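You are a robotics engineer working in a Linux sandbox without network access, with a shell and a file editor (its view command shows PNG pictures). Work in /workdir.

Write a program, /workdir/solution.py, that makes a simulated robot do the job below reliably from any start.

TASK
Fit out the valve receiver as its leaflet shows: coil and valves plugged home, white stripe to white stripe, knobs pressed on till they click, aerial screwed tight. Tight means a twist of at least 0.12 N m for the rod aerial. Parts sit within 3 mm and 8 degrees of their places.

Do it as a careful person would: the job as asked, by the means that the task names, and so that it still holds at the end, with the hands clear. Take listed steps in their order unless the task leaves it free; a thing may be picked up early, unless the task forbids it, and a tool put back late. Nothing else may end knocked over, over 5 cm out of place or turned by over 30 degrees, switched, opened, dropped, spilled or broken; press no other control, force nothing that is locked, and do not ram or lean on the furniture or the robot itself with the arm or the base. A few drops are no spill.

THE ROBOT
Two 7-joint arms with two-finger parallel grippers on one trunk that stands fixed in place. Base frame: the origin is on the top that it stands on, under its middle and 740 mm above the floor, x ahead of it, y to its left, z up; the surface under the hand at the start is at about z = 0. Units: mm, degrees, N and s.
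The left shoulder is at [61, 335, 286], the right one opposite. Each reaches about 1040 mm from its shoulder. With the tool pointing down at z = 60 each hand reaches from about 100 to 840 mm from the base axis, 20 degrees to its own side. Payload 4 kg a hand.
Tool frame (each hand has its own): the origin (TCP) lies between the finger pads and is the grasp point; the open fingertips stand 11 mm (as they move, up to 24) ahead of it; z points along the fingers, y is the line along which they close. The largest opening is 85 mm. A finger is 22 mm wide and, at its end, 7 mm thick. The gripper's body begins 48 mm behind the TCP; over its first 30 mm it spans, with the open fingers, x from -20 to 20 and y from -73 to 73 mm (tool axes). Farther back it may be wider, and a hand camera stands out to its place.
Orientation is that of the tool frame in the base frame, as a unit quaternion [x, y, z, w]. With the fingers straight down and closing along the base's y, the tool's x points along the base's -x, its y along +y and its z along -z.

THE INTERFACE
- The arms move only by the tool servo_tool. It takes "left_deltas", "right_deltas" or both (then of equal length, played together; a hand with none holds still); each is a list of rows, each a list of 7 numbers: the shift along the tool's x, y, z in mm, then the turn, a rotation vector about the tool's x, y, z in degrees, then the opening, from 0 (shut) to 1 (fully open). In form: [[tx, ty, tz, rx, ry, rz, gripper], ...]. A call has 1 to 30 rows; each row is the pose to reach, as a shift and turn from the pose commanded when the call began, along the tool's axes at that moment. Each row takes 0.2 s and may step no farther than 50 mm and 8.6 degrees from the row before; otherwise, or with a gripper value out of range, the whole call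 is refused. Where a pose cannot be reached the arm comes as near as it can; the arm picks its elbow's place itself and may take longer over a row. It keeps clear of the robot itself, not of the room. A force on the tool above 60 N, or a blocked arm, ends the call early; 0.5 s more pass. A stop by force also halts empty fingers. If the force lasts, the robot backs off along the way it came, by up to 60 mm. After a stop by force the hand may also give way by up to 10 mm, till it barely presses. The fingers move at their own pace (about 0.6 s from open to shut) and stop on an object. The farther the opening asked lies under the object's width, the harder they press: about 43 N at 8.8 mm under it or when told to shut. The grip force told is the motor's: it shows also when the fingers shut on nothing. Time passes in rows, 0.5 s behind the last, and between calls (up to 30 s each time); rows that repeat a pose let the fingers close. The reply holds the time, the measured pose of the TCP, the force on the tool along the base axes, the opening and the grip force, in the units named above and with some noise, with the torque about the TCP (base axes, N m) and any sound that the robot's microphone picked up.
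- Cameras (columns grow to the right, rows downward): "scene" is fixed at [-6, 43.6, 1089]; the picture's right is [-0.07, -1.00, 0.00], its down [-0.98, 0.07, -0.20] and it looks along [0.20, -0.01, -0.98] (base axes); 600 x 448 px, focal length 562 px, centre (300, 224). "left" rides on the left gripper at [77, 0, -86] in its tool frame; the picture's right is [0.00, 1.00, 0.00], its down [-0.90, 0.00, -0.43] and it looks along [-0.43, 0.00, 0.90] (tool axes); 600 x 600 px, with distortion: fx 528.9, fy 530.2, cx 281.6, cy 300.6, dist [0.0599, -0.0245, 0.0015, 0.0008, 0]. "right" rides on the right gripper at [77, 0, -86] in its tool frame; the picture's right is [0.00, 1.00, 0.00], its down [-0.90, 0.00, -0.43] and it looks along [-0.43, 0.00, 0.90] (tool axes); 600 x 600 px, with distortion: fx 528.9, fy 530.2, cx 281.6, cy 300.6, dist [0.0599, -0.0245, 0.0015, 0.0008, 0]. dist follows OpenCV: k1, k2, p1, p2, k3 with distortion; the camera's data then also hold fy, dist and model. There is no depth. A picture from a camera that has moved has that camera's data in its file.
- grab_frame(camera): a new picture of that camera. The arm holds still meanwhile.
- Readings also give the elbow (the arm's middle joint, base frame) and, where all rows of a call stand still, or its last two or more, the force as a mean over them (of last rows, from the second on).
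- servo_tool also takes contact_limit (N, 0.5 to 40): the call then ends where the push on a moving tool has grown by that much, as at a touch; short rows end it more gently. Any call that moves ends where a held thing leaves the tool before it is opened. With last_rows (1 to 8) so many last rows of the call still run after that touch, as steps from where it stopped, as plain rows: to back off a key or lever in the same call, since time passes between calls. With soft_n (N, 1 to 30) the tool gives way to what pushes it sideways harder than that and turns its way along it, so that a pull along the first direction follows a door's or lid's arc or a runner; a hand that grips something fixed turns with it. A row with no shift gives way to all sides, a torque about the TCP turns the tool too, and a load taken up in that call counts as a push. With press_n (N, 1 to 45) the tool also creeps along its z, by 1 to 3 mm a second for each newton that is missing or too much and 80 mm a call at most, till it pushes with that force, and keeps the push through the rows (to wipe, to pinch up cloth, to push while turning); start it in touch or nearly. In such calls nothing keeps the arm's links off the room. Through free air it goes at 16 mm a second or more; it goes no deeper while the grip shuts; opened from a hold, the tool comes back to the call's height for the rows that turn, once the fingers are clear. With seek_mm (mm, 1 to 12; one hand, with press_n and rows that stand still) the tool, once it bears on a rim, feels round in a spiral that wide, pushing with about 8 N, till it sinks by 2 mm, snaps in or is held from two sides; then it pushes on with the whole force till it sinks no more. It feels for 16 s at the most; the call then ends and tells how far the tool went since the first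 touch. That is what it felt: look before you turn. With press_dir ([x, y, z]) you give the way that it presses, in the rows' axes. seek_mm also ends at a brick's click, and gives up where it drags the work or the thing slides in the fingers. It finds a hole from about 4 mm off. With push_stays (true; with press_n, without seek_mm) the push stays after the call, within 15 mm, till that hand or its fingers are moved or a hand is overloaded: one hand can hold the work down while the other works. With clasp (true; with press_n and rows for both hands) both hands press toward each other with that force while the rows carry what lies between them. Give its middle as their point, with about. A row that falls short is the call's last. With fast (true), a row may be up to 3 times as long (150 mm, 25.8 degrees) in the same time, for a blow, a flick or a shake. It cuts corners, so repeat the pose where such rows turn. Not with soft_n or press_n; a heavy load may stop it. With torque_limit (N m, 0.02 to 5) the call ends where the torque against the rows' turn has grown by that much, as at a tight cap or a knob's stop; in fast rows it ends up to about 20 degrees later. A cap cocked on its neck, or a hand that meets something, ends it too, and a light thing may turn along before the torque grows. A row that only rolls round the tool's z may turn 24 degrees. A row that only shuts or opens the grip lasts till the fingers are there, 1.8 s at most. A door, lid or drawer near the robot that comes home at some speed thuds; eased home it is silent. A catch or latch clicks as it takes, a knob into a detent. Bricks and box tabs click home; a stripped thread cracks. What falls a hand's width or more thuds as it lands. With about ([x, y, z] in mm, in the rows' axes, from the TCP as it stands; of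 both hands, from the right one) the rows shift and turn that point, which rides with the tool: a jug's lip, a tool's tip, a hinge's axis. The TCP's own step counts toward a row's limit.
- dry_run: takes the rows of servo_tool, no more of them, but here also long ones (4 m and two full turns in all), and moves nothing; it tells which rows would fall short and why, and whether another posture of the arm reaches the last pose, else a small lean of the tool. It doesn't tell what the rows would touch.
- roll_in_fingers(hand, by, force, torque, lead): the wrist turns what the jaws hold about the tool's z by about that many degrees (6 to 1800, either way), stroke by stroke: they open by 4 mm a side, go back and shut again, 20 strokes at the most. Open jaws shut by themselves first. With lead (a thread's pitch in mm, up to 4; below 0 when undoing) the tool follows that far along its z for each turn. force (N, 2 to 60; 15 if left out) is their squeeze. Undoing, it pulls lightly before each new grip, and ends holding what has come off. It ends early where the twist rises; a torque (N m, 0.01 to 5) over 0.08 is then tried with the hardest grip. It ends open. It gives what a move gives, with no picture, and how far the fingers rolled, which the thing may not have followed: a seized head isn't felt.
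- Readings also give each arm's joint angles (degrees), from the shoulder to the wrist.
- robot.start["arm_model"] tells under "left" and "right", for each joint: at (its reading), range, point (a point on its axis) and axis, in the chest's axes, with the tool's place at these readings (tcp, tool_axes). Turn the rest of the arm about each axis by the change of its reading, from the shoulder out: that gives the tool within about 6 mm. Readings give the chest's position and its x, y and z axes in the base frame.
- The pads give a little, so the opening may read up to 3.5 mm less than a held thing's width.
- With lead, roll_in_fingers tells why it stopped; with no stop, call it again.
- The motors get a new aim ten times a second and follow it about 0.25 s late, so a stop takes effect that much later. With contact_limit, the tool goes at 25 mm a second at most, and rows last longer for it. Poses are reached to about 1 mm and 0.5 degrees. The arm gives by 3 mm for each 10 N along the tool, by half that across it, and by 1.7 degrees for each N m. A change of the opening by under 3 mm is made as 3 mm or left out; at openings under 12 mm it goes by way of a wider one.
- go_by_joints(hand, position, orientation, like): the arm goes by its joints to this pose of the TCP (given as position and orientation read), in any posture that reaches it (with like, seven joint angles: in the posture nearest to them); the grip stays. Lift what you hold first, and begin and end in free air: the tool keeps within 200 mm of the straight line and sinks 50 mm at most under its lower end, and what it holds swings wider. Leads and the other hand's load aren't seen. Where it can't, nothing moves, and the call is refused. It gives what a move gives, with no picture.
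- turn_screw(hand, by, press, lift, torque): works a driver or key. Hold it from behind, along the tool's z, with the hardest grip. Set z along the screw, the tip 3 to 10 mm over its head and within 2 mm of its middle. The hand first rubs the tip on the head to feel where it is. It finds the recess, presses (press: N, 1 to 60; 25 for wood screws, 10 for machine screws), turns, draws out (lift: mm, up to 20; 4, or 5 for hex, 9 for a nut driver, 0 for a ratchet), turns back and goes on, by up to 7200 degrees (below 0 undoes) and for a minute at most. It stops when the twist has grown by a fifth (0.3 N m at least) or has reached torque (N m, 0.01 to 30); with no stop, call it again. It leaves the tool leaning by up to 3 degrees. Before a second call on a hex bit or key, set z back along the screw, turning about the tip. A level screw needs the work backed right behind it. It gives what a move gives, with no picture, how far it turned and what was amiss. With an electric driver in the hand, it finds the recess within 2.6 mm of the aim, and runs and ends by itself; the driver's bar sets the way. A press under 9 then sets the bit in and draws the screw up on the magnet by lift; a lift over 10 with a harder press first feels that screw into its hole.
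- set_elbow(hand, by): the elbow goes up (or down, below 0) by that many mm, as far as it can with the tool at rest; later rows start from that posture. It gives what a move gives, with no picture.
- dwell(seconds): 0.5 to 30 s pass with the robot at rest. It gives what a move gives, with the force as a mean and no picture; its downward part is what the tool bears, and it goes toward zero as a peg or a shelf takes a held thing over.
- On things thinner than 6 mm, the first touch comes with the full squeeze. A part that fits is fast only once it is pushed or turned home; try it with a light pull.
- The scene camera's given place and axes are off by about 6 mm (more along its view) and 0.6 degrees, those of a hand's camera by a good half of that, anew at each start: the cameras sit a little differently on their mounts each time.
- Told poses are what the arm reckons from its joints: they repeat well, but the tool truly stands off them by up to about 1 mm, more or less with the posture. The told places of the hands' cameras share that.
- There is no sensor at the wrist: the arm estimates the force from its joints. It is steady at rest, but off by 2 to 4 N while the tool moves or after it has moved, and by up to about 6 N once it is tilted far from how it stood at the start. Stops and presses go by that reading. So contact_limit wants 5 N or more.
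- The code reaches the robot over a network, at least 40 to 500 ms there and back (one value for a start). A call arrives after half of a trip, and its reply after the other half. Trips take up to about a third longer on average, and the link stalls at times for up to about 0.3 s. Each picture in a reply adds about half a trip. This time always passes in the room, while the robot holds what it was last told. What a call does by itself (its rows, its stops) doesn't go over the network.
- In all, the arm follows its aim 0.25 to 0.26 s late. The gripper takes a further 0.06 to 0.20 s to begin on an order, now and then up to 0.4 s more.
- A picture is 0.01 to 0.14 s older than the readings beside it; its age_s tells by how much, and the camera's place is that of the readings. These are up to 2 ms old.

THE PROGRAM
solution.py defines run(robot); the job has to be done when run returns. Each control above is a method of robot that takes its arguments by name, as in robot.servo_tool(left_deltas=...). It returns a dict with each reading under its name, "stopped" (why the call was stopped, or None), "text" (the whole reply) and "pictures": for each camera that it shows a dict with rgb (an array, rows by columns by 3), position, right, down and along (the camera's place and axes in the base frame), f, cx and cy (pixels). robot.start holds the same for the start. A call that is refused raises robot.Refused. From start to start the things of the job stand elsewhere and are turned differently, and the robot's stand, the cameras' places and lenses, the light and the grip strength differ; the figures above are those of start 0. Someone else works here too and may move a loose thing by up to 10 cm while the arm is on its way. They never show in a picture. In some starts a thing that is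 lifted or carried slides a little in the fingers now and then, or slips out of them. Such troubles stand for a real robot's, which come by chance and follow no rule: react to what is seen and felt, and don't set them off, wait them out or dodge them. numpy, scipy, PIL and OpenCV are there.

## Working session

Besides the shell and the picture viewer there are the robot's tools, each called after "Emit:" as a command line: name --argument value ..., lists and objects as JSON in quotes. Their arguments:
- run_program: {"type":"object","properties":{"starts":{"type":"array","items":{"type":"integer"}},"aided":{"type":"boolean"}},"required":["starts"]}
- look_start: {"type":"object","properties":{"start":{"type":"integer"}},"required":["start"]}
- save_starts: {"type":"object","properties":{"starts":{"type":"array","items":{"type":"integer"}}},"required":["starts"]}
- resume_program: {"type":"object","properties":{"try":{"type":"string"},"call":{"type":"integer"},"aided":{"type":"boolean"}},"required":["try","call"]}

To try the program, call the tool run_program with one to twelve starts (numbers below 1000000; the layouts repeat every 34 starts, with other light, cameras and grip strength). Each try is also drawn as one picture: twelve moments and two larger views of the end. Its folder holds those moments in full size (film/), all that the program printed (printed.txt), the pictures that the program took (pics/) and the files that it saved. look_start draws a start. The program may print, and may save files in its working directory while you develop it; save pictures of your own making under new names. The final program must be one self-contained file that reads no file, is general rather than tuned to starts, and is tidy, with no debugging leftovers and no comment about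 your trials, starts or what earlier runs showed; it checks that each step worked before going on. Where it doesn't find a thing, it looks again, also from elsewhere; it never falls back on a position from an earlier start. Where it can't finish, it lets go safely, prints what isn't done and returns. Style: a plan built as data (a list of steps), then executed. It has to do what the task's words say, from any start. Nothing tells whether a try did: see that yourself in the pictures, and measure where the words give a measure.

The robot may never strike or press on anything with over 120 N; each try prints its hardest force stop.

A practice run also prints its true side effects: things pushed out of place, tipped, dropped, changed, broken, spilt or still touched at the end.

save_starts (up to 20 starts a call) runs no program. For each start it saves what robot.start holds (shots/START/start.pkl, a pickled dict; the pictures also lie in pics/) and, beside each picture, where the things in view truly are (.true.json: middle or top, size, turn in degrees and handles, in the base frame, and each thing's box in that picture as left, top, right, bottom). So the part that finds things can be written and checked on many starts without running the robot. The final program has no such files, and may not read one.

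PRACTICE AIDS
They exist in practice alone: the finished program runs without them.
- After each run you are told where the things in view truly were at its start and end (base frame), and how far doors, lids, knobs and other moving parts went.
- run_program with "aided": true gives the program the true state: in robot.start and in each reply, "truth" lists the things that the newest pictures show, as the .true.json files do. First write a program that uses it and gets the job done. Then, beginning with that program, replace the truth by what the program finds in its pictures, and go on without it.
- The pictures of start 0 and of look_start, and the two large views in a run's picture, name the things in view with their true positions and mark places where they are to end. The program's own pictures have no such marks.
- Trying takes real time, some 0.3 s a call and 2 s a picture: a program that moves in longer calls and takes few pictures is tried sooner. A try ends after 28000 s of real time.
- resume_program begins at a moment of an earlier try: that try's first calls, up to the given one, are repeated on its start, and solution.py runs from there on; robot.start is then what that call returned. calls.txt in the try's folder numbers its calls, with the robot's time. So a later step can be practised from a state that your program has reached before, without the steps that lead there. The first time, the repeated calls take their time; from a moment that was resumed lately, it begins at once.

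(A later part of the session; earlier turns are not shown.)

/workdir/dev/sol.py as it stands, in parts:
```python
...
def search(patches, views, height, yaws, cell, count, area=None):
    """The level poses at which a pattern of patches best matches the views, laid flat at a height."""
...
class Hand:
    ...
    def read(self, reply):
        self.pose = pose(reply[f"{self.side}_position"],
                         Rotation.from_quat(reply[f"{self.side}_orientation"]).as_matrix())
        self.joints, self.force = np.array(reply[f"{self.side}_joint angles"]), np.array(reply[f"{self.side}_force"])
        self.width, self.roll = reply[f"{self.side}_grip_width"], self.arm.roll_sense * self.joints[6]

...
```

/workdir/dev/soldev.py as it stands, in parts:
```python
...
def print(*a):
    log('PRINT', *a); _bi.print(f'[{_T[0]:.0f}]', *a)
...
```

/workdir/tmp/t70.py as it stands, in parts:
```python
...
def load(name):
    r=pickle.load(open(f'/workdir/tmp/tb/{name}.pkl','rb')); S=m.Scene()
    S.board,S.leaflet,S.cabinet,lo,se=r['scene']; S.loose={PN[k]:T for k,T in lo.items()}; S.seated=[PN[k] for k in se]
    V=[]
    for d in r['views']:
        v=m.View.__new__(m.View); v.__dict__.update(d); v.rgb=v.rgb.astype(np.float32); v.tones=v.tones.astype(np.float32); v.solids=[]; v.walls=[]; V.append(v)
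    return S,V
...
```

Emit:
run_program --starts '[114,115,116,117,118,119,120,121,122,123,124,125]'

```text
start 114: the program ran to its end; ended at 1070 s after 521 calls; force stops 0; side effects: none; picture: runs/043_start114/film.png
truly, at the start (base frame, mm): receiver cabinet middle [230.0, -80.0, 49.0], turned -121.0 degrees; green coil middle [420.0, -379.0, 25.0], turned 109.0 degrees; red valve middle [146.0, 192.0, 24.0], turned 164.0 degrees; gold valve middle [435.0, -299.0, 24.0], turned -123.0 degrees; silver valve middle [313.0, 239.0, 26.0], turned 140.0 degrees; clear valve middle [433.0, 109.0, 28.0], turned -56.0 degrees; small cream knob middle [297.0, 274.0, 19.0], turned -44.0 degrees; large orange knob middle [311.0, -459.0, 19.0], turned -91.0 degrees; rod aerial middle [236.0, -338.0, 88.0], turned 91.0 degrees; valve receiver leaflet middle [592.0, -124.0, 133.0], turned -90.0 degrees; beige work board middle [311.0, -92.0, 17.0], turned -89.0 degrees
truly, at the end (base frame, mm): receiver cabinet middle [231.0, -80.0, 49.0], turned -121.0 degrees; green coil middle [323.0, 9.0, 119.0], turned -121.0 degrees; red valve middle [291.0, -45.0, 124.0], turned -121.0 degrees; gold valve middle [260.0, -98.0, 124.0], turned -121.0 degrees; silver valve middle [228.0, -151.0, 129.0], turned -121.0 degrees; clear valve middle [196.0, -204.0, 133.0], turned -121.0 degrees; small cream knob middle [251.0, 24.0, 86.0], turned -133.0 degrees; large orange knob middle [184.0, -88.0, 86.0], turned -152.0 degrees; rod aerial middle [133.0, -166.0, 142.0], turned 1.0 degrees; folded yellow t-shirt middle [67.0, -705.0, 31.0], turned -89.0 degrees; folded yellow t-shirt middle [70.0, -701.0, 10.0], turned -91.0 degrees
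[1070] The receiver is fitted out.
cpu 75 t 1070

start 115: the program ran to its end; ended at 1353 s after 575 calls; force stops 0; side effects: none; picture: runs/043_start115/film.png
truly, at the start (base frame, mm): receiver cabinet middle [289.0, -41.0, 49.0], turned -4.0 degrees; green coil middle [442.0, -295.0, 25.0], turned 2.0 degrees; red valve middle [195.0, 163.0, 24.0], turned -113.0 degrees; gold valve middle [350.0, -326.0, 24.0], turned 95.0 degrees; silver valve middle [307.0, 163.0, 26.0], turned -68.0 degrees; clear valve middle [260.0, 288.0, 28.0], turned -2.0 degrees; small cream knob middle [277.0, 333.0, 19.0], turned -166.0 degrees; large orange knob middle [236.0, -414.0, 19.0], turned -31.0 degrees; rod aerial middle [231.0, -281.0, 88.0], turned 90.0 degrees; valve receiver leaflet middle [587.0, -50.0, 133.0], turned -90.0 degrees; beige work board middle [311.0, -36.0, 17.0], turned -90.0 degrees
truly, at the end (base frame, mm): receiver cabinet middle [289.0, -41.0, 49.0], turned -4.0 degrees; green coil middle [168.0, 2.0, 119.0], turned -4.0 degrees; red valve middle [230.0, -3.0, 124.0], turned -4.0 degrees; gold valve middle [291.0, -7.0, 125.0], turned -4.0 degrees; silver valve middle [354.0, -12.0, 129.0], turned -4.0 degrees; clear valve middle [416.0, -17.0, 133.0], turned -4.0 degrees; small cream knob middle [187.0, -70.0, 86.0], turned 31.0 degrees; large orange knob middle [316.0, -80.0, 86.0], turned 5.0 degrees; rod aerial middle [410.0, -91.0, 142.0], turned 154.0 degrees; folded yellow t-shirt middle [67.0, -655.0, 31.0], turned -89.0 degrees; folded yellow t-shirt middle [70.0, -651.0, 10.0], turned -91.0 degrees
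[485] Trouble: the gold valve has shifted in the left hand.
[690] Trouble: the silver valve has shifted in the right hand.
[1353] The receiver is fitted out.
cpu 81 t 1353

start 116: the program ran to its end; ended at 1501 s after 564 calls; force stops 0; side effects: none; picture: runs/043_start116/film.png
truly, at the start (base frame, mm): receiver cabinet middle [320.0, -49.0, 49.0], turned -90.0 degrees; green coil middle [421.0, -431.0, 25.0], turned -141.0 degrees; red valve middle [193.0, 52.0, 24.0], turned 174.0 degrees; gold valve middle [480.0, -62.0, 24.0], turned 67.0 degrees; silver valve middle [381.0, 208.0, 26.0], turned 117.0 degrees; clear valve middle [289.0, 247.0, 28.0], turned -94.0 degrees; small cream knob middle [375.0, 284.0, 19.0], turned -57.0 degrees; large orange knob middle [288.0, -386.0, 19.0], turned 20.0 degrees; rod aerial middle [281.0, -331.0, 88.0], turned 90.0 degrees; valve receiver leaflet middle [637.0, -100.0, 133.0], turned -90.0 degrees; beige work board middle [361.0, -86.0, 17.0], turned -90.0 degrees
truly, at the end (base frame, mm): receiver cabinet middle [320.0, -49.0, 49.0], turned -90.0 degrees; green coil middle [354.0, 75.0, 119.0], turned -90.0 degrees; red valve middle [354.0, 13.0, 124.0], turned -90.0 degrees; gold valve middle [354.0, -49.0, 125.0], turned -90.0 degrees; silver valve middle [354.0, -111.0, 129.0], turned -90.0 degrees; clear valve middle [353.0, -173.0, 133.0], turned -90.0 degrees; small cream knob middle [284.0, 51.0, 86.0], turned 123.0 degrees; large orange knob middle [284.0, -79.0, 86.0], turned 97.0 degrees; rod aerial middle [279.0, -173.0, 142.0], turned -69.0 degrees; folded yellow t-shirt middle [117.0, -705.0, 31.0], turned -89.0 degrees; folded yellow t-shirt middle [120.0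, -701.0, 10.0], turned -91.0 degrees
[701] Trouble: the silver valve has shifted in the left hand.
[1027] Trouble: the right hand did not get hold of the orange knob.
[1501] The receiver is fitted out.
cpu 107 t 1501

start 117: the program ran to its end; ended at 1416 s after 603 calls; force stops 0; side effects: none; picture: runs/043_start117/film.png
truly, at the start (base frame, mm): receiver cabinet middle [283.0, -87.0, 46.0], turned -12.0 degrees; green coil middle [362.0, -468.0, 24.0], turned -45.0 degrees; red valve middle [218.0, 275.0, 24.0], turned 159.0 degrees; gold valve middle [286.0, -431.0, 24.0], turned 46.0 degrees; silver valve middle [418.0, 286.0, 25.0], turned -29.0 degrees; clear valve middle [418.0, 209.0, 28.0], turned -66.0 degrees; small cream knob middle [303.0, 285.0, 19.0], turned 155.0 degrees; large orange knob middle [484.0, -394.0, 19.0], turned 112.0 degrees; rod aerial middle [278.0, -332.0, 88.0], turned 91.0 degrees; beige work board middle [355.0, -86.0, 17.0], turned -89.0 degrees; valve receiver leaflet middle [642.0, -87.0, 133.0], turned -89.0 degrees
truly, at the end (base frame, mm): receiver cabinet middle [283.0, -88.0, 46.0], turned -12.0 degrees; green coil middle [168.0, -29.0, 114.0], turned -12.0 degrees; red valve middle [229.0, -42.0, 121.0], turned -12.0 degrees; gold valve middle [289.0, -55.0, 122.0], turned -12.0 degrees; silver valve middle [350.0, -68.0, 128.0], turned -12.0 degrees; clear valve middle [410.0, -81.0, 133.0], turned -12.0 degrees; small cream knob middle [177.0, -103.0, 82.0], turned -140.0 degrees; large orange knob middle [304.0, -130.0, 84.0], turned 152.0 degrees; rod aerial middle [394.0, -154.0, 141.0], turned -81.0 degrees; folded yellow t-shirt middle [117.0, -705.0, 31.0], turned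 -89.0 degrees; folded yellow t-shirt middle [120.0, -701.0, 10.0], turned -91.0 degrees
[335] Trouble: the red valve has shifted in the right hand.
[385] Trouble: the red valve has shifted in the right hand.
[664] Trouble: the silver valve has shifted in the right hand.
[889] Trouble: the cream knob slipped out of the left hand.
[1416] The receiver is fitted out.
cpu 84 t 1416

start 118: the program ran to its end; ended at 1291 s after 565 calls; force stops 0; side effects: none; picture: runs/043_start118/film.png
truly, at the start (base frame, mm): receiver cabinet middle [332.0, -51.0, 49.0], turned 77.0 degrees; green coil middle [489.0, -323.0, 25.0], turned 44.0 degrees; red valve middle [184.0, -124.0, 23.0], turned -146.0 degrees; gold valve middle [476.0, -61.0, 24.0], turned 80.0 degrees; silver valve middle [500.0, 229.0, 26.0], turned 4.0 degrees; clear valve middle [296.0, 289.0, 26.0], turned 168.0 degrees; small cream knob middle [420.0, 281.0, 19.0], turned 1.0 degrees; large orange knob middle [426.0, -418.0, 19.0], turned 39.0 degrees; rod aerial middle [281.0, -331.0, 88.0], turned 90.0 degrees; valve receiver leaflet middle [645.0, -91.0, 133.0], turned -90.0 degrees; beige work board middle [361.0, -86.0, 17.0], turned -90.0 degrees
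truly, at the end (base frame, mm): receiver cabinet middle [333.0, -51.0, 49.0], turned 76.0 degrees; green coil middle [271.0, -164.0, 119.0], turned 76.0 degrees; red valve middle [285.0, -103.0, 124.0], turned 76.0 degrees; gold valve middle [300.0, -43.0, 124.0], turned 76.0 degrees; silver valve middle [315.0, 17.0, 129.0], turned 76.0 degrees; clear valve middle [329.0, 77.0, 133.0], turned 76.0 degrees; small cream knob middle [344.0, -157.0, 86.0], turned 115.0 degrees; large orange knob middle [375.0, -30.0, 86.0], turned -163.0 degrees; rod aerial middle [401.0, 60.0, 142.0], turned -52.0 degrees; folded yellow t-shirt middle [117.0, -705.0, 31.0], turned -89.0 degrees; folded yellow t-shirt middle [120.0, -701.0, 10.0], turned -91.0 degrees
[1291] The receiver is fitted out.
cpu 87 t 1291

start 119: the program ran to its end; ended at 1256 s after 523 calls; force stops 0; side effects: none; picture: runs/043_start119/film.png
truly, at the start (base frame, mm): receiver cabinet middle [321.0, 14.0, 49.0], turned -90.0 degrees; green coil middle [417.0, -124.0, 25.0], turned -176.0 degrees; red valve middle [139.0, 58.0, 24.0], turned 70.0 degrees; gold valve middle [440.0, 26.0, 24.0], turned 15.0 degrees; silver valve middle [437.0, 314.0, 26.0], turned 22.0 degrees; clear valve middle [390.0, 403.0, 25.0], turned 47.0 degrees; small cream knob middle [440.0, 155.0, 19.0], turned -53.0 degrees; large orange knob middle [322.0, -330.0, 19.0], turned -2.0 degrees; rod aerial middle [231.0, -231.0, 88.0], turned 90.0 degrees; beige work board middle [311.0, 14.0, 17.0], turned -90.0 degrees; valve receiver leaflet middle [592.0, 46.0, 133.0], turned -89.0 degrees
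truly, at the end (base frame, mm): receiver cabinet middle [321.0, 15.0, 49.0], turned -90.0 degrees; green coil middle [355.0, 139.0, 119.0], turned -90.0 degrees; red valve middle [355.0, 76.0, 124.0], turned -90.0 degrees; gold valve middle [355.0, 15.0, 124.0], turned -90.0 degrees; silver valve middle [355.0, -47.0, 129.0], turned -90.0 degrees; clear valve middle [354.0, -109.0, 133.0], turned -90.0 degrees; small cream knob middle [285.0, 115.0, 86.0], turned -54.0 degrees; large orange knob middle [285.0, -15.0, 86.0], turned -62.0 degrees; rod aerial middle [280.0, -109.0, 142.0], turned -180.0 degrees; folded yellow t-shirt middle [67.0, -605.0, 31.0], turned -89.0 degrees; folded yellow t-shirt middle [70.0, -601.0, 10.0], turned -91.0 degrees
[1256] The receiver is fitted out.
cpu 91 t 1256

start 120: the program ran to its end; ended at 1435 s after 568 calls; force stops 0; side effects: none; picture: runs/043_start120/film.png
truly, at the start (base frame, mm): receiver cabinet middle [315.0, -63.0, 46.0], turned -4.0 degrees; green coil middle [499.0, -247.0, 25.0], turned 11.0 degrees; red valve middle [195.0, 105.0, 24.0], turned 46.0 degrees; gold valve middle [384.0, -429.0, 21.0], turned 176.0 degrees; silver valve middle [406.0, 319.0, 26.0], turned -137.0 degrees; clear valve middle [501.0, 227.0, 28.0], turned -137.0 degrees; small cream knob middle [345.0, 337.0, 19.0], turned 175.0 degrees; large orange knob middle [413.0, -368.0, 19.0], turned 122.0 degrees; rod aerial middle [281.0, -281.0, 88.0], turned 90.0 degrees; valve receiver leaflet middle [637.0, -50.0, 133.0], turned -90.0 degrees; beige work board middle [361.0, -36.0, 17.0], turned -90.0 degrees
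truly, at the end (base frame, mm): receiver cabinet middle [316.0, -64.0, 46.0], turned -5.0 degrees; green coil middle [194.0, -20.0, 115.0], turned -5.0 degrees; red valve middle [255.0, -24.0, 122.0], turned -5.0 degrees; gold valve middle [317.0, -30.0, 123.0], turned -5.0 degrees; silver valve middle [379.0, -35.0, 128.0], turned -5.0 degrees; clear valve middle [441.0, -39.0, 133.0], turned -5.0 degrees; small cream knob middle [213.0, -92.0, 82.0], turned -80.0 degrees; large orange knob middle [342.0, -102.0, 84.0], turned -132.0 degrees; rod aerial middle [435.0, -113.0, 141.0], turned -65.0 degrees; folded yellow t-shirt middle [117.0, -655.0, 31.0], turned -89.0 degrees; folded yellow t-shirt middle [120.0, -651.0, 10.0], turned -91.0 degrees
[361] Trouble: the red valve has shifted in the right hand.
[680] Trouble: the silver valve has shifted in the right hand.
[735] Trouble: the silver valve has shifted in the right hand.
[1434] The receiver is fitted out.
cpu 77 t 1434

start 121: the program ran to its end; ended at 1678 s after 599 calls; force stops 0; side effects: none; picture: runs/043_start121/film.png
truly, at the start (base frame, mm): receiver cabinet middle [362.0, -103.0, 49.0], turned -90.0 degrees; green coil middle [313.0, -403.0, 25.0], turned -92.0 degrees; red valve middle [219.0, -2.0, 24.0], turned -61.0 degrees; gold valve middle [482.0, -357.0, 24.0], turned -18.0 degrees; silver valve middle [387.0, 261.0, 26.0], turned -82.0 degrees; clear valve middle [353.0, 142.0, 70.0], turned -90.0 degrees; small cream knob middle [474.0, 38.0, 19.0], turned 28.0 degrees; large orange knob middle [471.0, -151.0, 19.0], turned 123.0 degrees; rod aerial middle [270.0, -347.0, 88.0], turned 90.0 degrees; valve receiver leaflet middle [637.0, -100.0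, 133.0], turned -90.0 degrees; beige work board middle [352.0, -103.0, 17.0], turned -90.0 degrees
truly, at the end (base frame, mm): receiver cabinet middle [362.0, -103.0, 49.0], turned -90.0 degrees; green coil middle [397.0, 21.0, 119.0], turned -90.0 degrees; red valve middle [396.0, -41.0, 124.0], turned -90.0 degrees; gold valve middle [396.0, -103.0, 124.0], turned -90.0 degrees; silver valve middle [395.0, -165.0, 129.0], turned -90.0 degrees; clear valve middle [395.0, -227.0, 133.0], turned -90.0 degrees; small cream knob middle [326.0, -2.0, 86.0], turned 7.0 degrees; large orange knob middle [326.0, -132.0, 86.0], turned -113.0 degrees; rod aerial middle [321.0, -226.0, 142.0], turned -80.0 degrees; folded yellow t-shirt middle [117.0, -705.0, 31.0], turned -89.0 degrees; folded yellow t-shirt middle [120.0, -701.0, 10.0], turned -91.0 degrees
[371] Trouble: the red valve has shifted in the right hand.
[426] Trouble: the red valve has shifted in the right hand.
[541] Trouble: the gold valve slipped out of the right hand.
[951] Trouble: the clear valve has shifted in the right hand.
[1008] Trouble: the clear valve has shifted in the right hand.
[1084] Trouble: the clear valve has shifted in the right hand.
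[1678] The receiver is fitted out.
cpu 100 t 1678

start 122: the program ran to its end; ended at 1317 s after 521 calls; force stops 0; side effects: none; picture: runs/043_start122/film.png
truly, at the start (base frame, mm): receiver cabinet middle [351.0, -83.0, 49.0], turned -92.0 degrees; green coil middle [390.0, -407.0, 25.0], turned 7.0 degrees; red valve middle [205.0, -62.0, 24.0], turned 119.0 degrees; gold valve middle [260.0, -385.0, 24.0], turned -110.0 degrees; silver valve middle [413.0, 266.0, 26.0], turned 2.0 degrees; clear valve middle [348.0, 162.0, 70.0], turned -92.0 degrees; small cream knob middle [400.0, 213.0, 19.0], turned 22.0 degrees; large orange knob middle [352.0, -418.0, 19.0], turned 169.0 degrees; rod aerial middle [254.0, -326.0, 88.0], turned 88.0 degrees; valve receiver leaflet middle [637.0, -100.0, 133.0], turned -90.0 degrees; beige work board middle [341.0, -83.0, 17.0], turned -92.0 degrees
truly, at the end (base frame, mm): receiver cabinet middle [351.0, -84.0, 49.0], turned -92.0 degrees; green coil middle [389.0, 39.0, 119.0], turned -92.0 degrees; red valve middle [387.0, -23.0, 124.0], turned -92.0 degrees; gold valve middle [385.0, -85.0, 124.0], turned -92.0 degrees; silver valve middle [383.0, -147.0, 129.0], turned -92.0 degrees; clear valve middle [381.0, -209.0, 133.0], turned -92.0 degrees; small cream knob middle [318.0, 17.0, 86.0], turned 117.0 degrees; large orange knob middle [314.0, -113.0, 86.0], turned 147.0 degrees; rod aerial middle [307.0, -207.0, 142.0], turned 180.0 degrees; folded yellow t-shirt middle [117.0, -705.0, 31.0], turned -89.0 degrees; folded yellow t-shirt middle [120.0, -701.0, 10.0], turned -91.0 degrees
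[1317] The receiver is fitted out.
cpu 78 t 1317

start 123: the program ran to its end; ended at 1300 s after 568 calls; force stops 0; side effects: none; picture: runs/043_start123/film.png
truly, at the start (base frame, mm): receiver cabinet middle [305.0, -81.0, 49.0], turned -89.0 degrees; green coil middle [369.0, -382.0, 25.0], turned -81.0 degrees; red valve middle [160.0, -112.0, 24.0], turned 16.0 degrees; gold valve middle [260.0, -440.0, 24.0], turned -24.0 degrees; silver valve middle [419.0, 125.0, 26.0], turned -51.0 degrees; clear valve middle [420.0, -34.0, 28.0], turned 5.0 degrees; small cream knob middle [427.0, 214.0, 19.0], turned -156.0 degrees; large orange knob middle [359.0, -490.0, 10.0], turned -155.0 degrees; rod aerial middle [219.0, -328.0, 88.0], turned 91.0 degrees; valve receiver leaflet middle [592.0, -71.0, 133.0], turned -90.0 degrees; beige work board middle [295.0, -81.0, 17.0], turned -89.0 degrees
truly, at the end (base frame, mm): receiver cabinet middle [305.0, -82.0, 49.0], turned -89.0 degrees; green coil middle [337.0, 43.0, 119.0], turned -89.0 degrees; red valve middle [338.0, -19.0, 124.0], turned -89.0 degrees; gold valve middle [339.0, -81.0, 124.0], turned -89.0 degrees; silver valve middle [340.0, -143.0, 129.0], turned -89.0 degrees; clear valve middle [340.0, -205.0, 133.0], turned -89.0 degrees; small cream knob middle [267.0, 18.0, 86.0], turned 25.0 degrees; large orange knob middle [269.0, -112.0, 86.0], turned 77.0 degrees; rod aerial middle [266.0, -206.0, 142.0], turned -150.0 degrees; folded yellow t-shirt middle [67.0, -705.0, 31.0], turned -89.0 degrees; folded yellow t-shirt middle [70.0, -701.0, 10.0], turned -91.0 degrees
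[193] Trouble: the green coil has shifted in the left hand.
[238] Trouble: the green coil has shifted in the left hand.
[729] Trouble: the clear valve has shifted in the left hand.
[776] Trouble: the clear valve has shifted in the left hand.
[1300] The receiver is fitted out.
cpu 78 t 1300

start 124: the program ran to its end; ended at 1334 s after 613 calls; force stops 0; side effects: none; picture: runs/043_start124/film.png
truly, at the start (base frame, mm): receiver cabinet middle [264.0, -26.0, 46.0], turned -5.0 degrees; green coil middle [443.0, -228.0, 25.0], turned 13.0 degrees; red valve middle [43.0, 142.0, 15.0], turned 161.0 degrees; gold valve middle [447.0, -304.0, 24.0], turned 131.0 degrees; silver valve middle [452.0, 242.0, 26.0], turned -156.0 degrees; clear valve middle [356.0, 321.0, 28.0], turned -82.0 degrees; small cream knob middle [236.0, 293.0, 19.0], turned -147.0 degrees; large orange knob middle [250.0, -401.0, 19.0], turned -40.0 degrees; rod aerial middle [231.0, -281.0, 88.0], turned 90.0 degrees; valve receiver leaflet middle [587.0, -50.0, 133.0], turned -90.0 degrees; beige work board middle [311.0, -36.0, 17.0], turned -90.0 degrees
truly, at the end (base frame, mm): receiver cabinet middle [264.0, -26.0, 46.0], turned -5.0 degrees; green coil middle [143.0, 18.0, 115.0], turned -5.0 degrees; red valve middle [204.0, 13.0, 121.0], turned -5.0 degrees; gold valve middle [266.0, 8.0, 122.0], turned -5.0 degrees; silver valve middle [328.0, 3.0, 128.0], turned -5.0 degrees; clear valve middle [390.0, -2.0, 134.0], turned -5.0 degrees; small cream knob middle [161.0, -53.0, 82.0], turned -162.0 degrees; large orange knob middle [291.0, -64.0, 84.0], turned 175.0 degrees; rod aerial middle [383.0, -76.0, 141.0], turned 153.0 degrees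; folded yellow t-shirt middle [67.0, -655.0, 31.0], turned -89.0 degrees; folded yellow t-shirt middle [70.0, -651.0, 10.0], turned -91.0 degrees
[477] Trouble: the gold valve has shifted in the left hand.
[741] Trouble: the clear valve has shifted in the right hand.
[790] Trouble: the clear valve has shifted in the right hand.
[840] Trouble: the clear valve has shifted in the right hand.
[1334] The receiver is fitted out.
cpu 86 t 1334

start 125: the program ran to its end; ended at 1113 s after 529 calls; force stops 0; side effects: none; picture: runs/043_start125/film.png
truly, at the start (base frame, mm): receiver cabinet middle [235.0, -137.0, 46.0], turned 5.0 degrees; green coil middle [273.0, -332.0, 25.0], turned -83.0 degrees; red valve middle [207.0, 48.0, 24.0], turned 158.0 degrees; gold valve middle [380.0, -365.0, 24.0], turned -115.0 degrees; silver valve middle [376.0, 267.0, 26.0], turned 101.0 degrees; clear valve middle [441.0, 291.0, 28.0], turned -142.0 degrees; small cream knob middle [424.0, 82.0, 19.0], turned 99.0 degrees; large orange knob middle [265.0, -439.0, 10.0], turned -81.0 degrees; rod aerial middle [231.0, -281.0, 88.0], turned 90.0 degrees; valve receiver leaflet middle [589.0, -51.0, 133.0], turned -91.0 degrees; beige work board middle [311.0, -36.0, 17.0], turned -90.0 degrees
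truly, at the end (base frame, mm): receiver cabinet middle [235.0, -138.0, 46.0], turned 5.0 degrees; green coil middle [108.0, -114.0, 114.0], turned 5.0 degrees; red valve middle [170.0, -109.0, 121.0], turned 5.0 degrees; gold valve middle [231.0, -104.0, 122.0], turned 5.0 degrees; silver valve middle [293.0, -99.0, 128.0], turned 5.0 degrees; clear valve middle [355.0, -93.0, 133.0], turned 5.0 degrees; small cream knob middle [138.0, -182.0, 82.0], turned -164.0 degrees; large orange knob middle [268.0, -171.0, 84.0], turned -46.0 degrees; rod aerial middle [361.0, -167.0, 142.0], turned 144.0 degrees; folded yellow t-shirt middle [67.0, -655.0, 31.0], turned -89.0 degrees; folded yellow t-shirt middle [70.0, -651.0, 10.0], turned -91.0 degrees
[1113] The receiver is fitted out.
cpu 71 t 1113
```

```bash
cd /workdir && tmp/S 043 | cut -c1-220; cat tmp/S; head -5 dev/sol.py; grep -c "leant on" runs/043_start*/log.txt | tr '\n' ' '
```

```text
043_start114 leant 0 snaps 7 thud 0 crack 0 press_down 0 put_down 0 seek 0 refused 5 rolls 6 tq 3 other: 
043_start115 leant 0 snaps 7 thud 0 crack 0 press_down 1 put_down 0 seek 1 refused 0 rolls 6 tq 3 other: 
043_start116 leant 0 snaps 7 thud 0 crack 0 press_down 0 put_down 1 seek 0 refused 0 rolls 6 tq 3 other: 
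043_start117 leant 0 snaps 7 thud 1 crack 0 press_down 1 put_down 0 seek 0 refused 0 rolls 6 tq 3 other: 
043_start118 leant 0 snaps 7 thud 0 crack 0 press_down 1 put_down 0 seek 0 refused 0 rolls 6 tq 3 other: 
043_start119 leant 0 snaps 7 thud 0 crack 0 press_down 0 put_down 0 seek 1 refused 0 rolls 6 tq 3 other: 
043_start120 leant 0 snaps 7 thud 0 crack 0 press_down 0 put_down 0 seek 1 refused 7 rolls 6 tq 3 other: 
043_start121 leant 0 snaps 7 thud 0 crack 0 press_down 0 put_down 0 seek 0 refused 0 rolls 6 tq 3 other: 
043_start122 leant 0 snaps 7 thud 0 crack 0 press_down 1 put_down 0 seek 0 refused 0 rolls 6 tq 3 other: 
043_start123 leant 0 snaps 7 thud 0 crack 0 press_down 0 put_down 0 seek 0 refused 0 rolls 6 tq 3 other: 
043_start124 leant 0 snaps 7 thud 0 crack 0 press_down 0 put_down 0 seek 1 refused 7 rolls 6 tq 3 other: 
043_start125 leant 0 snaps 7 thud 0 crack 0 press_down 1 put_down 0 seek 0 refused 0 rolls 6 tq 3 other: 
#!/bin/bash
for d in /workdir/runs/$1_*; do f=$d/log.txt; echo "$(basename $d) leant $(grep -c leant $f) snaps $(grep -c 'heard:.*\(snap\|click\)' $f) thud $(grep -c 'heard:.*thud' $f) crack $(grep -c 'crack' $f) press_down $(grep -c '> press_down' $f) put_down $(grep -c '> put_down' $f) seek $(grep -c seek_mm $f) refused $(grep -c REFUSED $f) rolls $(grep -c 'roll_' $f) tq $(grep -c 'torque_limit' $f) other: $(grep -o 'stopped.*' $f | grep -v 'asked\|it sank\|held thing left' | cut -c1-70 | sort | uniq -c | tr '\n' ';')"; done
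import collections
import contextlib
import copy
import dataclasses
import functools
runs/043_start114/log.txt:0 runs/043_start115/log.txt:0 runs/043_start116/log.txt:0 runs/043_start117/log.txt:0 runs/043_start118/log.txt:0 runs/043_start119/log.txt:0 runs/043_start120/log.txt:0 runs/043_start121/log.txt:0 runs/043_start122/log.txt:0 runs/043_start123/log.txt:0 runs/043_start124/log.txt:0 runs/043_start125/log.txt:0 
```

```bash
cd /workdir && cat > tmp/lint.py <<'EOF'
import ast,sys,re,collections
src=open(sys.argv[1]).read(); t=ast.parse(src)
uses=collections.Counter()
for n in ast.walk(t):
    if isinstance(n,ast.Name) and isinstance(n.ctx,ast.Load): uses[n.id]+=1
    if isinstance(n,ast.Attribute) and isinstance(n.ctx,ast.Load): uses[n.attr]+=1
for n in ast.walk(t):
    names=[]
    if isinstance(n,(ast.FunctionDef,ast.ClassDef)): names=[n.name]
    if isinstance(n,(ast.Import,ast.ImportFrom)): names=[a.asname or a.name for a in n.names]
    if isinstance(n,ast.Name) and isinstance(n.ctx,ast.Store): names=[n.id]
    if isinstance(n,ast.Attribute) and isinstance(n.ctx,ast.Store): names=[n.attr]
    for x in names:
        if not uses[x] and not x.startswith('_'): print('unused',x,n.lineno)
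    if isinstance(n,ast.FunctionDef):
        L={x.id for x in ast.walk(n) if isinstance(x,ast.Name) and not isinstance(x.ctx,ast.Store)}
        for x in [a.arg for a in n.args.args]+[x.id for x in ast.walk(n) if isinstance(x,ast.Name) and isinstance(x.ctx,ast.Store)]:
            if x not in L and x not in('_',): print('local unused',n.name,x)
for i,l in enumerate(src.split('\n'),1):
    if re.search(r'truth|open\(|pickle|debug|TODO|\bstart \d|earlier|\brun \d|imwrite|\s+$',l): print(i,l)
print(re.findall(r'\n\n\n    \S.*',src), len(src.split('\n')))
EOF
python tmp/lint.py dev/sol.py; grep -n "trial" dev/sol.py | wc -l
```

```text
unused run 2173
unused SIGNS 102
local unused edges eye
unused PARTS 495
local unused guesses self
local unused look_twice self
local unused check_hold self
unused mounts 712
[] 2182
15
```

```bash
cd /workdir && grep -h -B2 -A1 REFUSED runs/043_start120/log.txt | cut -c1-200 | head -16; grep -h "torque_limit" runs/043_start11[4-6]/log.txt | cut -c1-260; tail -22 runs/043_start114/log.txt | cut -c1-170; grep -n "mounts\|PARTS\|SIGNS" dev/s[0-9]*.py dev/wrap.py
```

```text
1158.1       inspect right [ -0.4   0.6 100.2] [   0.1   -0.5 -100. ]
1163.6       #495 go_by l [350.1 385.4 330.4] J [ -2  -2   8 104   0  78   0] F [ 0.1 -0.9  2.1] w 85.1 0.0 tz -0.06 
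1163.6       REFUSED go_by_joints it found no way there; nothing moved
1163.6       #497 dry every row is in reach
1163.6       REFUSED go_by_joints it found no way there; nothing moved
1163.6       #499 dry every row is in reach
1166.6       #500 go_by r [349.4 -70.8 345.6] J [  10    2    2  115  -50   66 -120] F [ 1.3  1.1 -1.2] w 7.8 45.0 tz -0.1 
1166.6       REFUSED go_by_joints it found no way there; nothing moved
1166.6       #502 dry every row is in reach
1168.5       #503 go_by r [349.4 -70.8 345.5] J [  10    2    2  115  -50   66 -120] F [ 1.3  1.1 -1.2] w 7.8 45.4 tz -0.08 
1168.5       REFUSED go_by_joints it found no way there; nothing moved
1168.5       #505 dry every row is in reach
1168.5       REFUSED go_by_joints it found no way there; nothing moved
1168.5       #507 dry every row is in reach
1171.3       #508 go_by r [349.4 -70.7 358.4] J [  10    1    2  114  -49   68 -122] F [ 1.   1.8 -0.8] w 7.8 44.7 tz -0.13 
1171.3       REFUSED go_by_joints it found no way there; nothing moved
1045.6     #502 servo r [ 132.9 -165.8  180.3] J [ 19  -8 -40 138  -7  48  23] F [-0.9 -0.6  0.8] w 7.6 39.7 tz -0.23 {'torque_limit': 0.15} stopped in row 2 (right hand): the torque grew by the amount asked; the commanded pose is now the measured one
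1049.3     #506 servo r [ 132.9 -165.6  180.9] J [ 20  -8 -39 139  -8  48  26] F [-1.7  0.2  0.9] w 7.6 39.9 tz -0.11 {'torque_limit': 0.15} stopped in row 2 (right hand): the torque grew by the amount asked; the commanded pose is now the measured one
1052.2     #509 servo r [ 132.9 -165.5  180.7] J [ 20  -8 -39 139  -7  48  25] F [-1.5 -0.5  0.8] w 7.6 40.1 tz -0.26 {'torque_limit': 0.15} stopped in row 2 (right hand): the torque grew by the amount asked; the commanded pose is now the measured one
1324.8     #557 servo r [410.4 -90.  180.2] J [ 35  23   1 102  -1  54  26] F [0.9 0.3 0.7] w 7.3 44.5 tz -0.15 {'torque_limit': 0.15} stopped in row 2 (right hand): the torque grew by the amount asked; the commanded pose is now the measured one
1328.4     #560 servo r [410.4 -90.1 180. ] J [ 35  23   2 102  -1  54  25] F [ 1.9 -0.2  1. ] w 7.3 44.1 tz -0.06 {'torque_limit': 0.15} stopped in row 2 (right hand): the torque grew by the amount asked; the commanded pose is now the measured one
1333.1     #564 servo r [410.1 -90.9 179.8] J [ 35  23   1 102  -1  54  26] F [ 1.9 -0.8  1.3] w 7.3 44.4 tz -0.22 {'torque_limit': 0.15} stopped in row 2 (right hand): the torque grew by the amount asked; the commanded pose is now the measured one
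1468.8     #546 servo r [ 279.9 -172.6  180.3] J [ 18   7 -19 127   3  48   9] F [-1.6 -0.2  1.8] w 7.3 37.0 tz -0.25 {'torque_limit': 0.15} stopped in row 2 (right hand): the torque grew by the amount asked; the commanded pose is now the measured one
1472.9     #549 servo r [ 279.9 -172.6  180.2] J [ 18   7 -19 127   3  48   8] F [-0.6 -0.4  0.4] w 7.3 37.2 tz -0.28 {'torque_limit': 0.15} stopped in row 2 (right hand): the torque grew by the amount asked; the commanded pose is now the measured one
1478.1     #553 servo r [ 280.  -172.4  181.2] J [ 18   7 -19 126   3  48  10] F [ 0.3 -0.2  1.5] w 7.3 37.1 tz -0.16 {'torque_limit': 0.15} stopped in row 2 (right hand): the torque grew by the amount asked; the commanded pose is now the measured one
1045.6     #502 servo r [ 132.9 -165.8  180.3] J [ 19  -8 -40 138  -7  48  23] F [-0.9 -0.6  0.8] w 7.6 39.7 tz -0.23 {'torque_limit': 0.15} stopped in row 2 (right hand)
1046.6     #503 servo r [ 132.9 -165.8  180.3] J [ 20  -8 -40 138  -7  48  24] F [ 0.3 -0.5 -0.4] w 16.8 0.0 tz -0.07 
1047.5     #504 servo r [ 134.  -165.8  181.1] J [ 20  -8 -38 139  -8  48  27] F [-0.3 -1.1 -0.1] w 16.8 0.0 tz -0.16 
1048.5     #505 servo r [ 133.  -165.7  180.9] J [ 20  -8 -38 139  -8  48  27] F [-3.9  2.1  1.3] w 7.6 40.3 tz -0.09 
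1049.3     #506 servo r [ 132.9 -165.6  180.9] J [ 20  -8 -39 139  -8  48  26] F [-1.7  0.2  0.9] w 7.6 39.9 tz -0.11 {'torque_limit': 0.15} stopped in row 2 (right hand)
1050.2     #507 servo r [ 133.  -165.6  180.9] J [ 20  -8 -39 139  -7  48  26] F [-1.1 -0.6  0.5] w 16.8 0.0 tz 0.05 
1051.4     #508 servo r [ 132.9 -165.6  180.7] J [ 20  -8 -39 139  -7  48  26] F [-1.  -0.7  0. ] w 7.3 40.5 tz 0.04 
1052.2     #509 servo r [ 132.9 -165.5  180.7] J [ 20  -8 -39 139  -7  48  25] F [-1.5 -0.5  0.8] w 7.6 40.1 tz -0.26 {'torque_limit': 0.15} stopped in row 2 (right hand)
1053.2     #510 servo r [ 132.9 -165.5  180.7] J [ 20  -8 -39 139  -7  48  25] F [-1.4 -0.7  0.8] w 17.2 0.0 tz -0.08 
1054.1     #511 servo r [ 132.9 -165.6  180.5] J [ 20  -8 -39 139  -7  48  25] F [-1.  -0.3  1.4] w 7.6 40.1 tz -0.08 
1056.3     #512 servo r [ 133.5 -165.4  180.3] J [ 12  -9 -45 139  -9  48 -12] F [-0.6  0.6  0.5] w 7.6 39.6 tz 0.16 
1057.2     #513 servo r [ 133.4 -165.4  180.3] J [ 12  -9 -45 139  -9  48 -12] F [-1.3  0.9  0.5] w 16.8 0.1 tz 0.02 
1059.4     #514 servo r [ 132.4 -165.4  180.4] J [ 21  -8 -38 139  -7  48  24] F [-1.6 -0.9  1.5] w 16.8 0.0 tz 0.01 
1060.3     #515 servo r [ 134.2 -166.   181. ] J [ 21  -8 -38 138  -7  48  26] F [-0.8 -0.5 -1. ] w 16.8 0.1 tz -0.08 
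1061.5     #516 servo r [ 133.1 -165.4  180.8] J [ 21  -8 -38 138  -7  48  26] F [-4.2  1.9  1. ] w 7.3 40.5 tz 0.01 
1063.6     #517 servo r [ 133.2 -165.4  180.6] J [ 14  -8 -43 139  -9  48 -11] F [-3.8 -0.1  0.8] w 7.6 40.1 tz 0.23 
1064.8   #518 servo r [ 134.4 -166.6  180.5] J [ 14  -8 -43 139  -9  48 -11] F [-0.8 -0.2 -1.1] w 24.8 0.0 tz 0.14 
1065.9   #519 servo r [ 134.  -166.4  243.9] J [ 15 -18 -35 130 -12  66  -4] F [-1.4 -1.4 -2.1] w 24.8 0.0 tz -0.03 
1065.9 > clear_hands 
1067.1   #520 servo r [ 135.1 -166.7  303.7] J [ 14 -21 -31 120 -12  79  -2] F [-0.9  1.4  0.8] w 24.8 0.0 tz -0.06 
1070.1   #521 go_by r [ 306.7 -512.7  330.4] J [-30   0   6 102   0  78   0] F [-1.   1.5  0.1] w 24.8 0.1 tz 0.06 
1070.1 PRINT The receiver is fitted out.
dev/s2_shapes.py:7:SIGNS = np.array(list(itertools.product((-1.0, 1.0), repeat=3)))
dev/s3_things.py:223:PARTS = [COIL, RED, GOLD, SILVER, CLEAR, CREAM_KNOB, ORANGE_KNOB, AERIAL]
dev/s4_vision.py:217:    mounts: dict  # the correction of each camera
dev/wrap.py:84:            _pk.dump(dict(start=st, calls=rec.calls, scene=(S.board, S.leaflet, S.cabinet, {p.name: T for p, T in S.loose.items()}), mounts=[h.mount for h in JOB[0].hands]), open('rec.pkl', 'wb'))
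```

```bash
cd /workdir && for s in 120 124 114; do echo == $s; grep -h -B1 -A3 REFUSED runs/043_start$s/log.txt | grep -v " dry " | cut -c1-130 | uniq -c -f1 | head -16; done; cat > tmp/t82.py <<'EOF'
import pickle,numpy as np
np.set_printoptions(suppress=True,precision=0)
for s in (120,114):
    r=pickle.load(open(f'/workdir/runs/043_start{s}/rec.pkl','rb'))
    for i,(n,a,q) in enumerate(r['calls']):
        if isinstance(q,str): print(s,i+1,a['hand'],np.array(a['position']),np.array(a['like']))
EOF
python tmp/t82.py
```

```text
== 120
      1 1163.6       #495 go_by l [350.1 385.4 330.4] J [ -2  -2   8 104   0  78   0] F [ 0.1 -0.9  2.1] w 85.1 0.0 tz -0.06 
      2 1163.6       REFUSED go_by_joints it found no way there; nothing moved
      1 1166.6       #500 go_by r [349.4 -70.8 345.6] J [  10    2    2  115  -50   66 -120] F [ 1.3  1.1 -1.2] w 7.8 45.0 tz -0.1 
      1 1166.6       REFUSED go_by_joints it found no way there; nothing moved
      1 1168.5       #503 go_by r [349.4 -70.8 345.5] J [  10    2    2  115  -50   66 -120] F [ 1.3  1.1 -1.2] w 7.8 45.4 tz -0.08 
      2 1168.5       REFUSED go_by_joints it found no way there; nothing moved
      1 1171.3       #508 go_by r [349.4 -70.7 358.4] J [  10    1    2  114  -49   68 -122] F [ 1.   1.8 -0.8] w 7.8 44.7 tz -0.13 
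      1 1171.3       REFUSED go_by_joints it found no way there; nothing moved
      1 1173.1       #511 go_by r [349.5 -70.8 358.3] J [  10    1    2  114  -49   68 -122] F [ 0.9  1.7 -0.8] w 7.8 44.8 tz -0.15 
      1 1173.1       REFUSED go_by_joints it found no way there; nothing moved
      1 1181.5       #514 go_by r [ 399.8 -100.2  360.1] J [33 13 -1 81  0 85  0] F [-0.1  1.7 -0.3] w 7.8 44.6 tz -0.38 
      1 1183.2       #515 go_by r [ 432.1 -114.6  278.8] J [31 17  1 91  0 70 -4] F [ 1.5  1.7 -0.4] w 7.8 45.3 tz -0.37 
== 124
      1  261.3     check_hold left [-10.6   0.   12.8] [97.7  0.9 21.3]
      2  261.3     REFUSED go_by_joints it found no way there; nothing moved
      1  264.2     #125 go_by l [ 34.1 116.6 249.6] J [ 118    0   19  119    2   72 -171] F [ 1.7  2.1 -0.6] w 29.5 46.7 tz -0.04 
      1  264.2     REFUSED go_by_joints it found no way there; nothing moved
      1  266.2     #128 go_by l [ 34.1 116.6 249.6] J [ 118    0   19  119    2   72 -171] F [ 1.7  2.1 -0.6] w 29.5 46.3 tz -0.05 
      2  266.2     REFUSED go_by_joints it found no way there; nothing moved
      1  268.4     #133 go_by l [ 34.2 116.4 310.8] J [ 100   -3    0  110    2   85 -171] F [ 1.4  3.1 -0.6] w 29.5 47.1 tz -0.19 
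      2  268.4     REFUSED go_by_joints it found no way there; nothing moved
      1  273.9     #138 go_by l [188.5  42.6 337.4] J [ 66   5  -1  96   1  85 -86] F [0.3 0.9 0.6] w 29.5 47.1 tz 0.02 
      1  278.9     #139 go_by l [400.1 100.3 360.7] J [34 13  0 81  0 85  0] F [-0.4  1.3  0.6] w 29.5 46.5 tz -0.01 
== 114
      1  451.7     check_hold left [11.   0.4 13.4] [-100.     0.4    0.6]
      5  451.7     REFUSED go_by_joints it found no way there; nothing moved
      1  454.4     #249 go_by l [299.1 211.1 311.2] J [ 27  -5   0 110   1  75  88] F [-0.6  0.2 -0.8] w 29.7 41.0 tz 0.05 
      1  463.9     #250 go_by l [349.3   9.8 284.5] J [ 20   9   1 121 -60  51 -69] F [-1.6 -1.2 -1.9] w 29.7 40.8 tz 0.03 
120 496 right [ 432. -114.  279.] [30. 17.  0. 91. -0. 70. -4.]
120 498 right [ 432. -114.  320.] [30. 16.  0. 85. -0. 78. -4.]
120 501 right [ 432. -114.  279.] [30. 17.  0. 91. -0. 70. -4.]
120 504 right [ 432. -114.  320.] [30. 16.  0. 85. -0. 78. -4.]
120 506 right [ 432. -114.  380.] [30. 15.  0. 75. -0. 88. -4.]
120 509 right [ 432. -114.  279.] [30. 17.  0. 91. -0. 70. -4.]
120 512 right [ 432. -114.  380.] [30. 15.  0. 75. -0. 88. -4.]
114 239 left [350.  10. 285.] [ 19.   9.   0. 121. -59.  51. -69.]
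114 241 left [350.  10. 285.] [ 19.   9.   0. 121. -59.  51. -69.]
114 243 left [350.  10. 285.] [ 19.   9.   0. 121. -59.  51. -69.]
114 245 left [350.  10. 285.] [ 19.   9.   0. 121. -59.  51. -69.]
114 247 left [350.  10. 311.] [ 19.   6.   0. 118. -56.  54. -75.]
```

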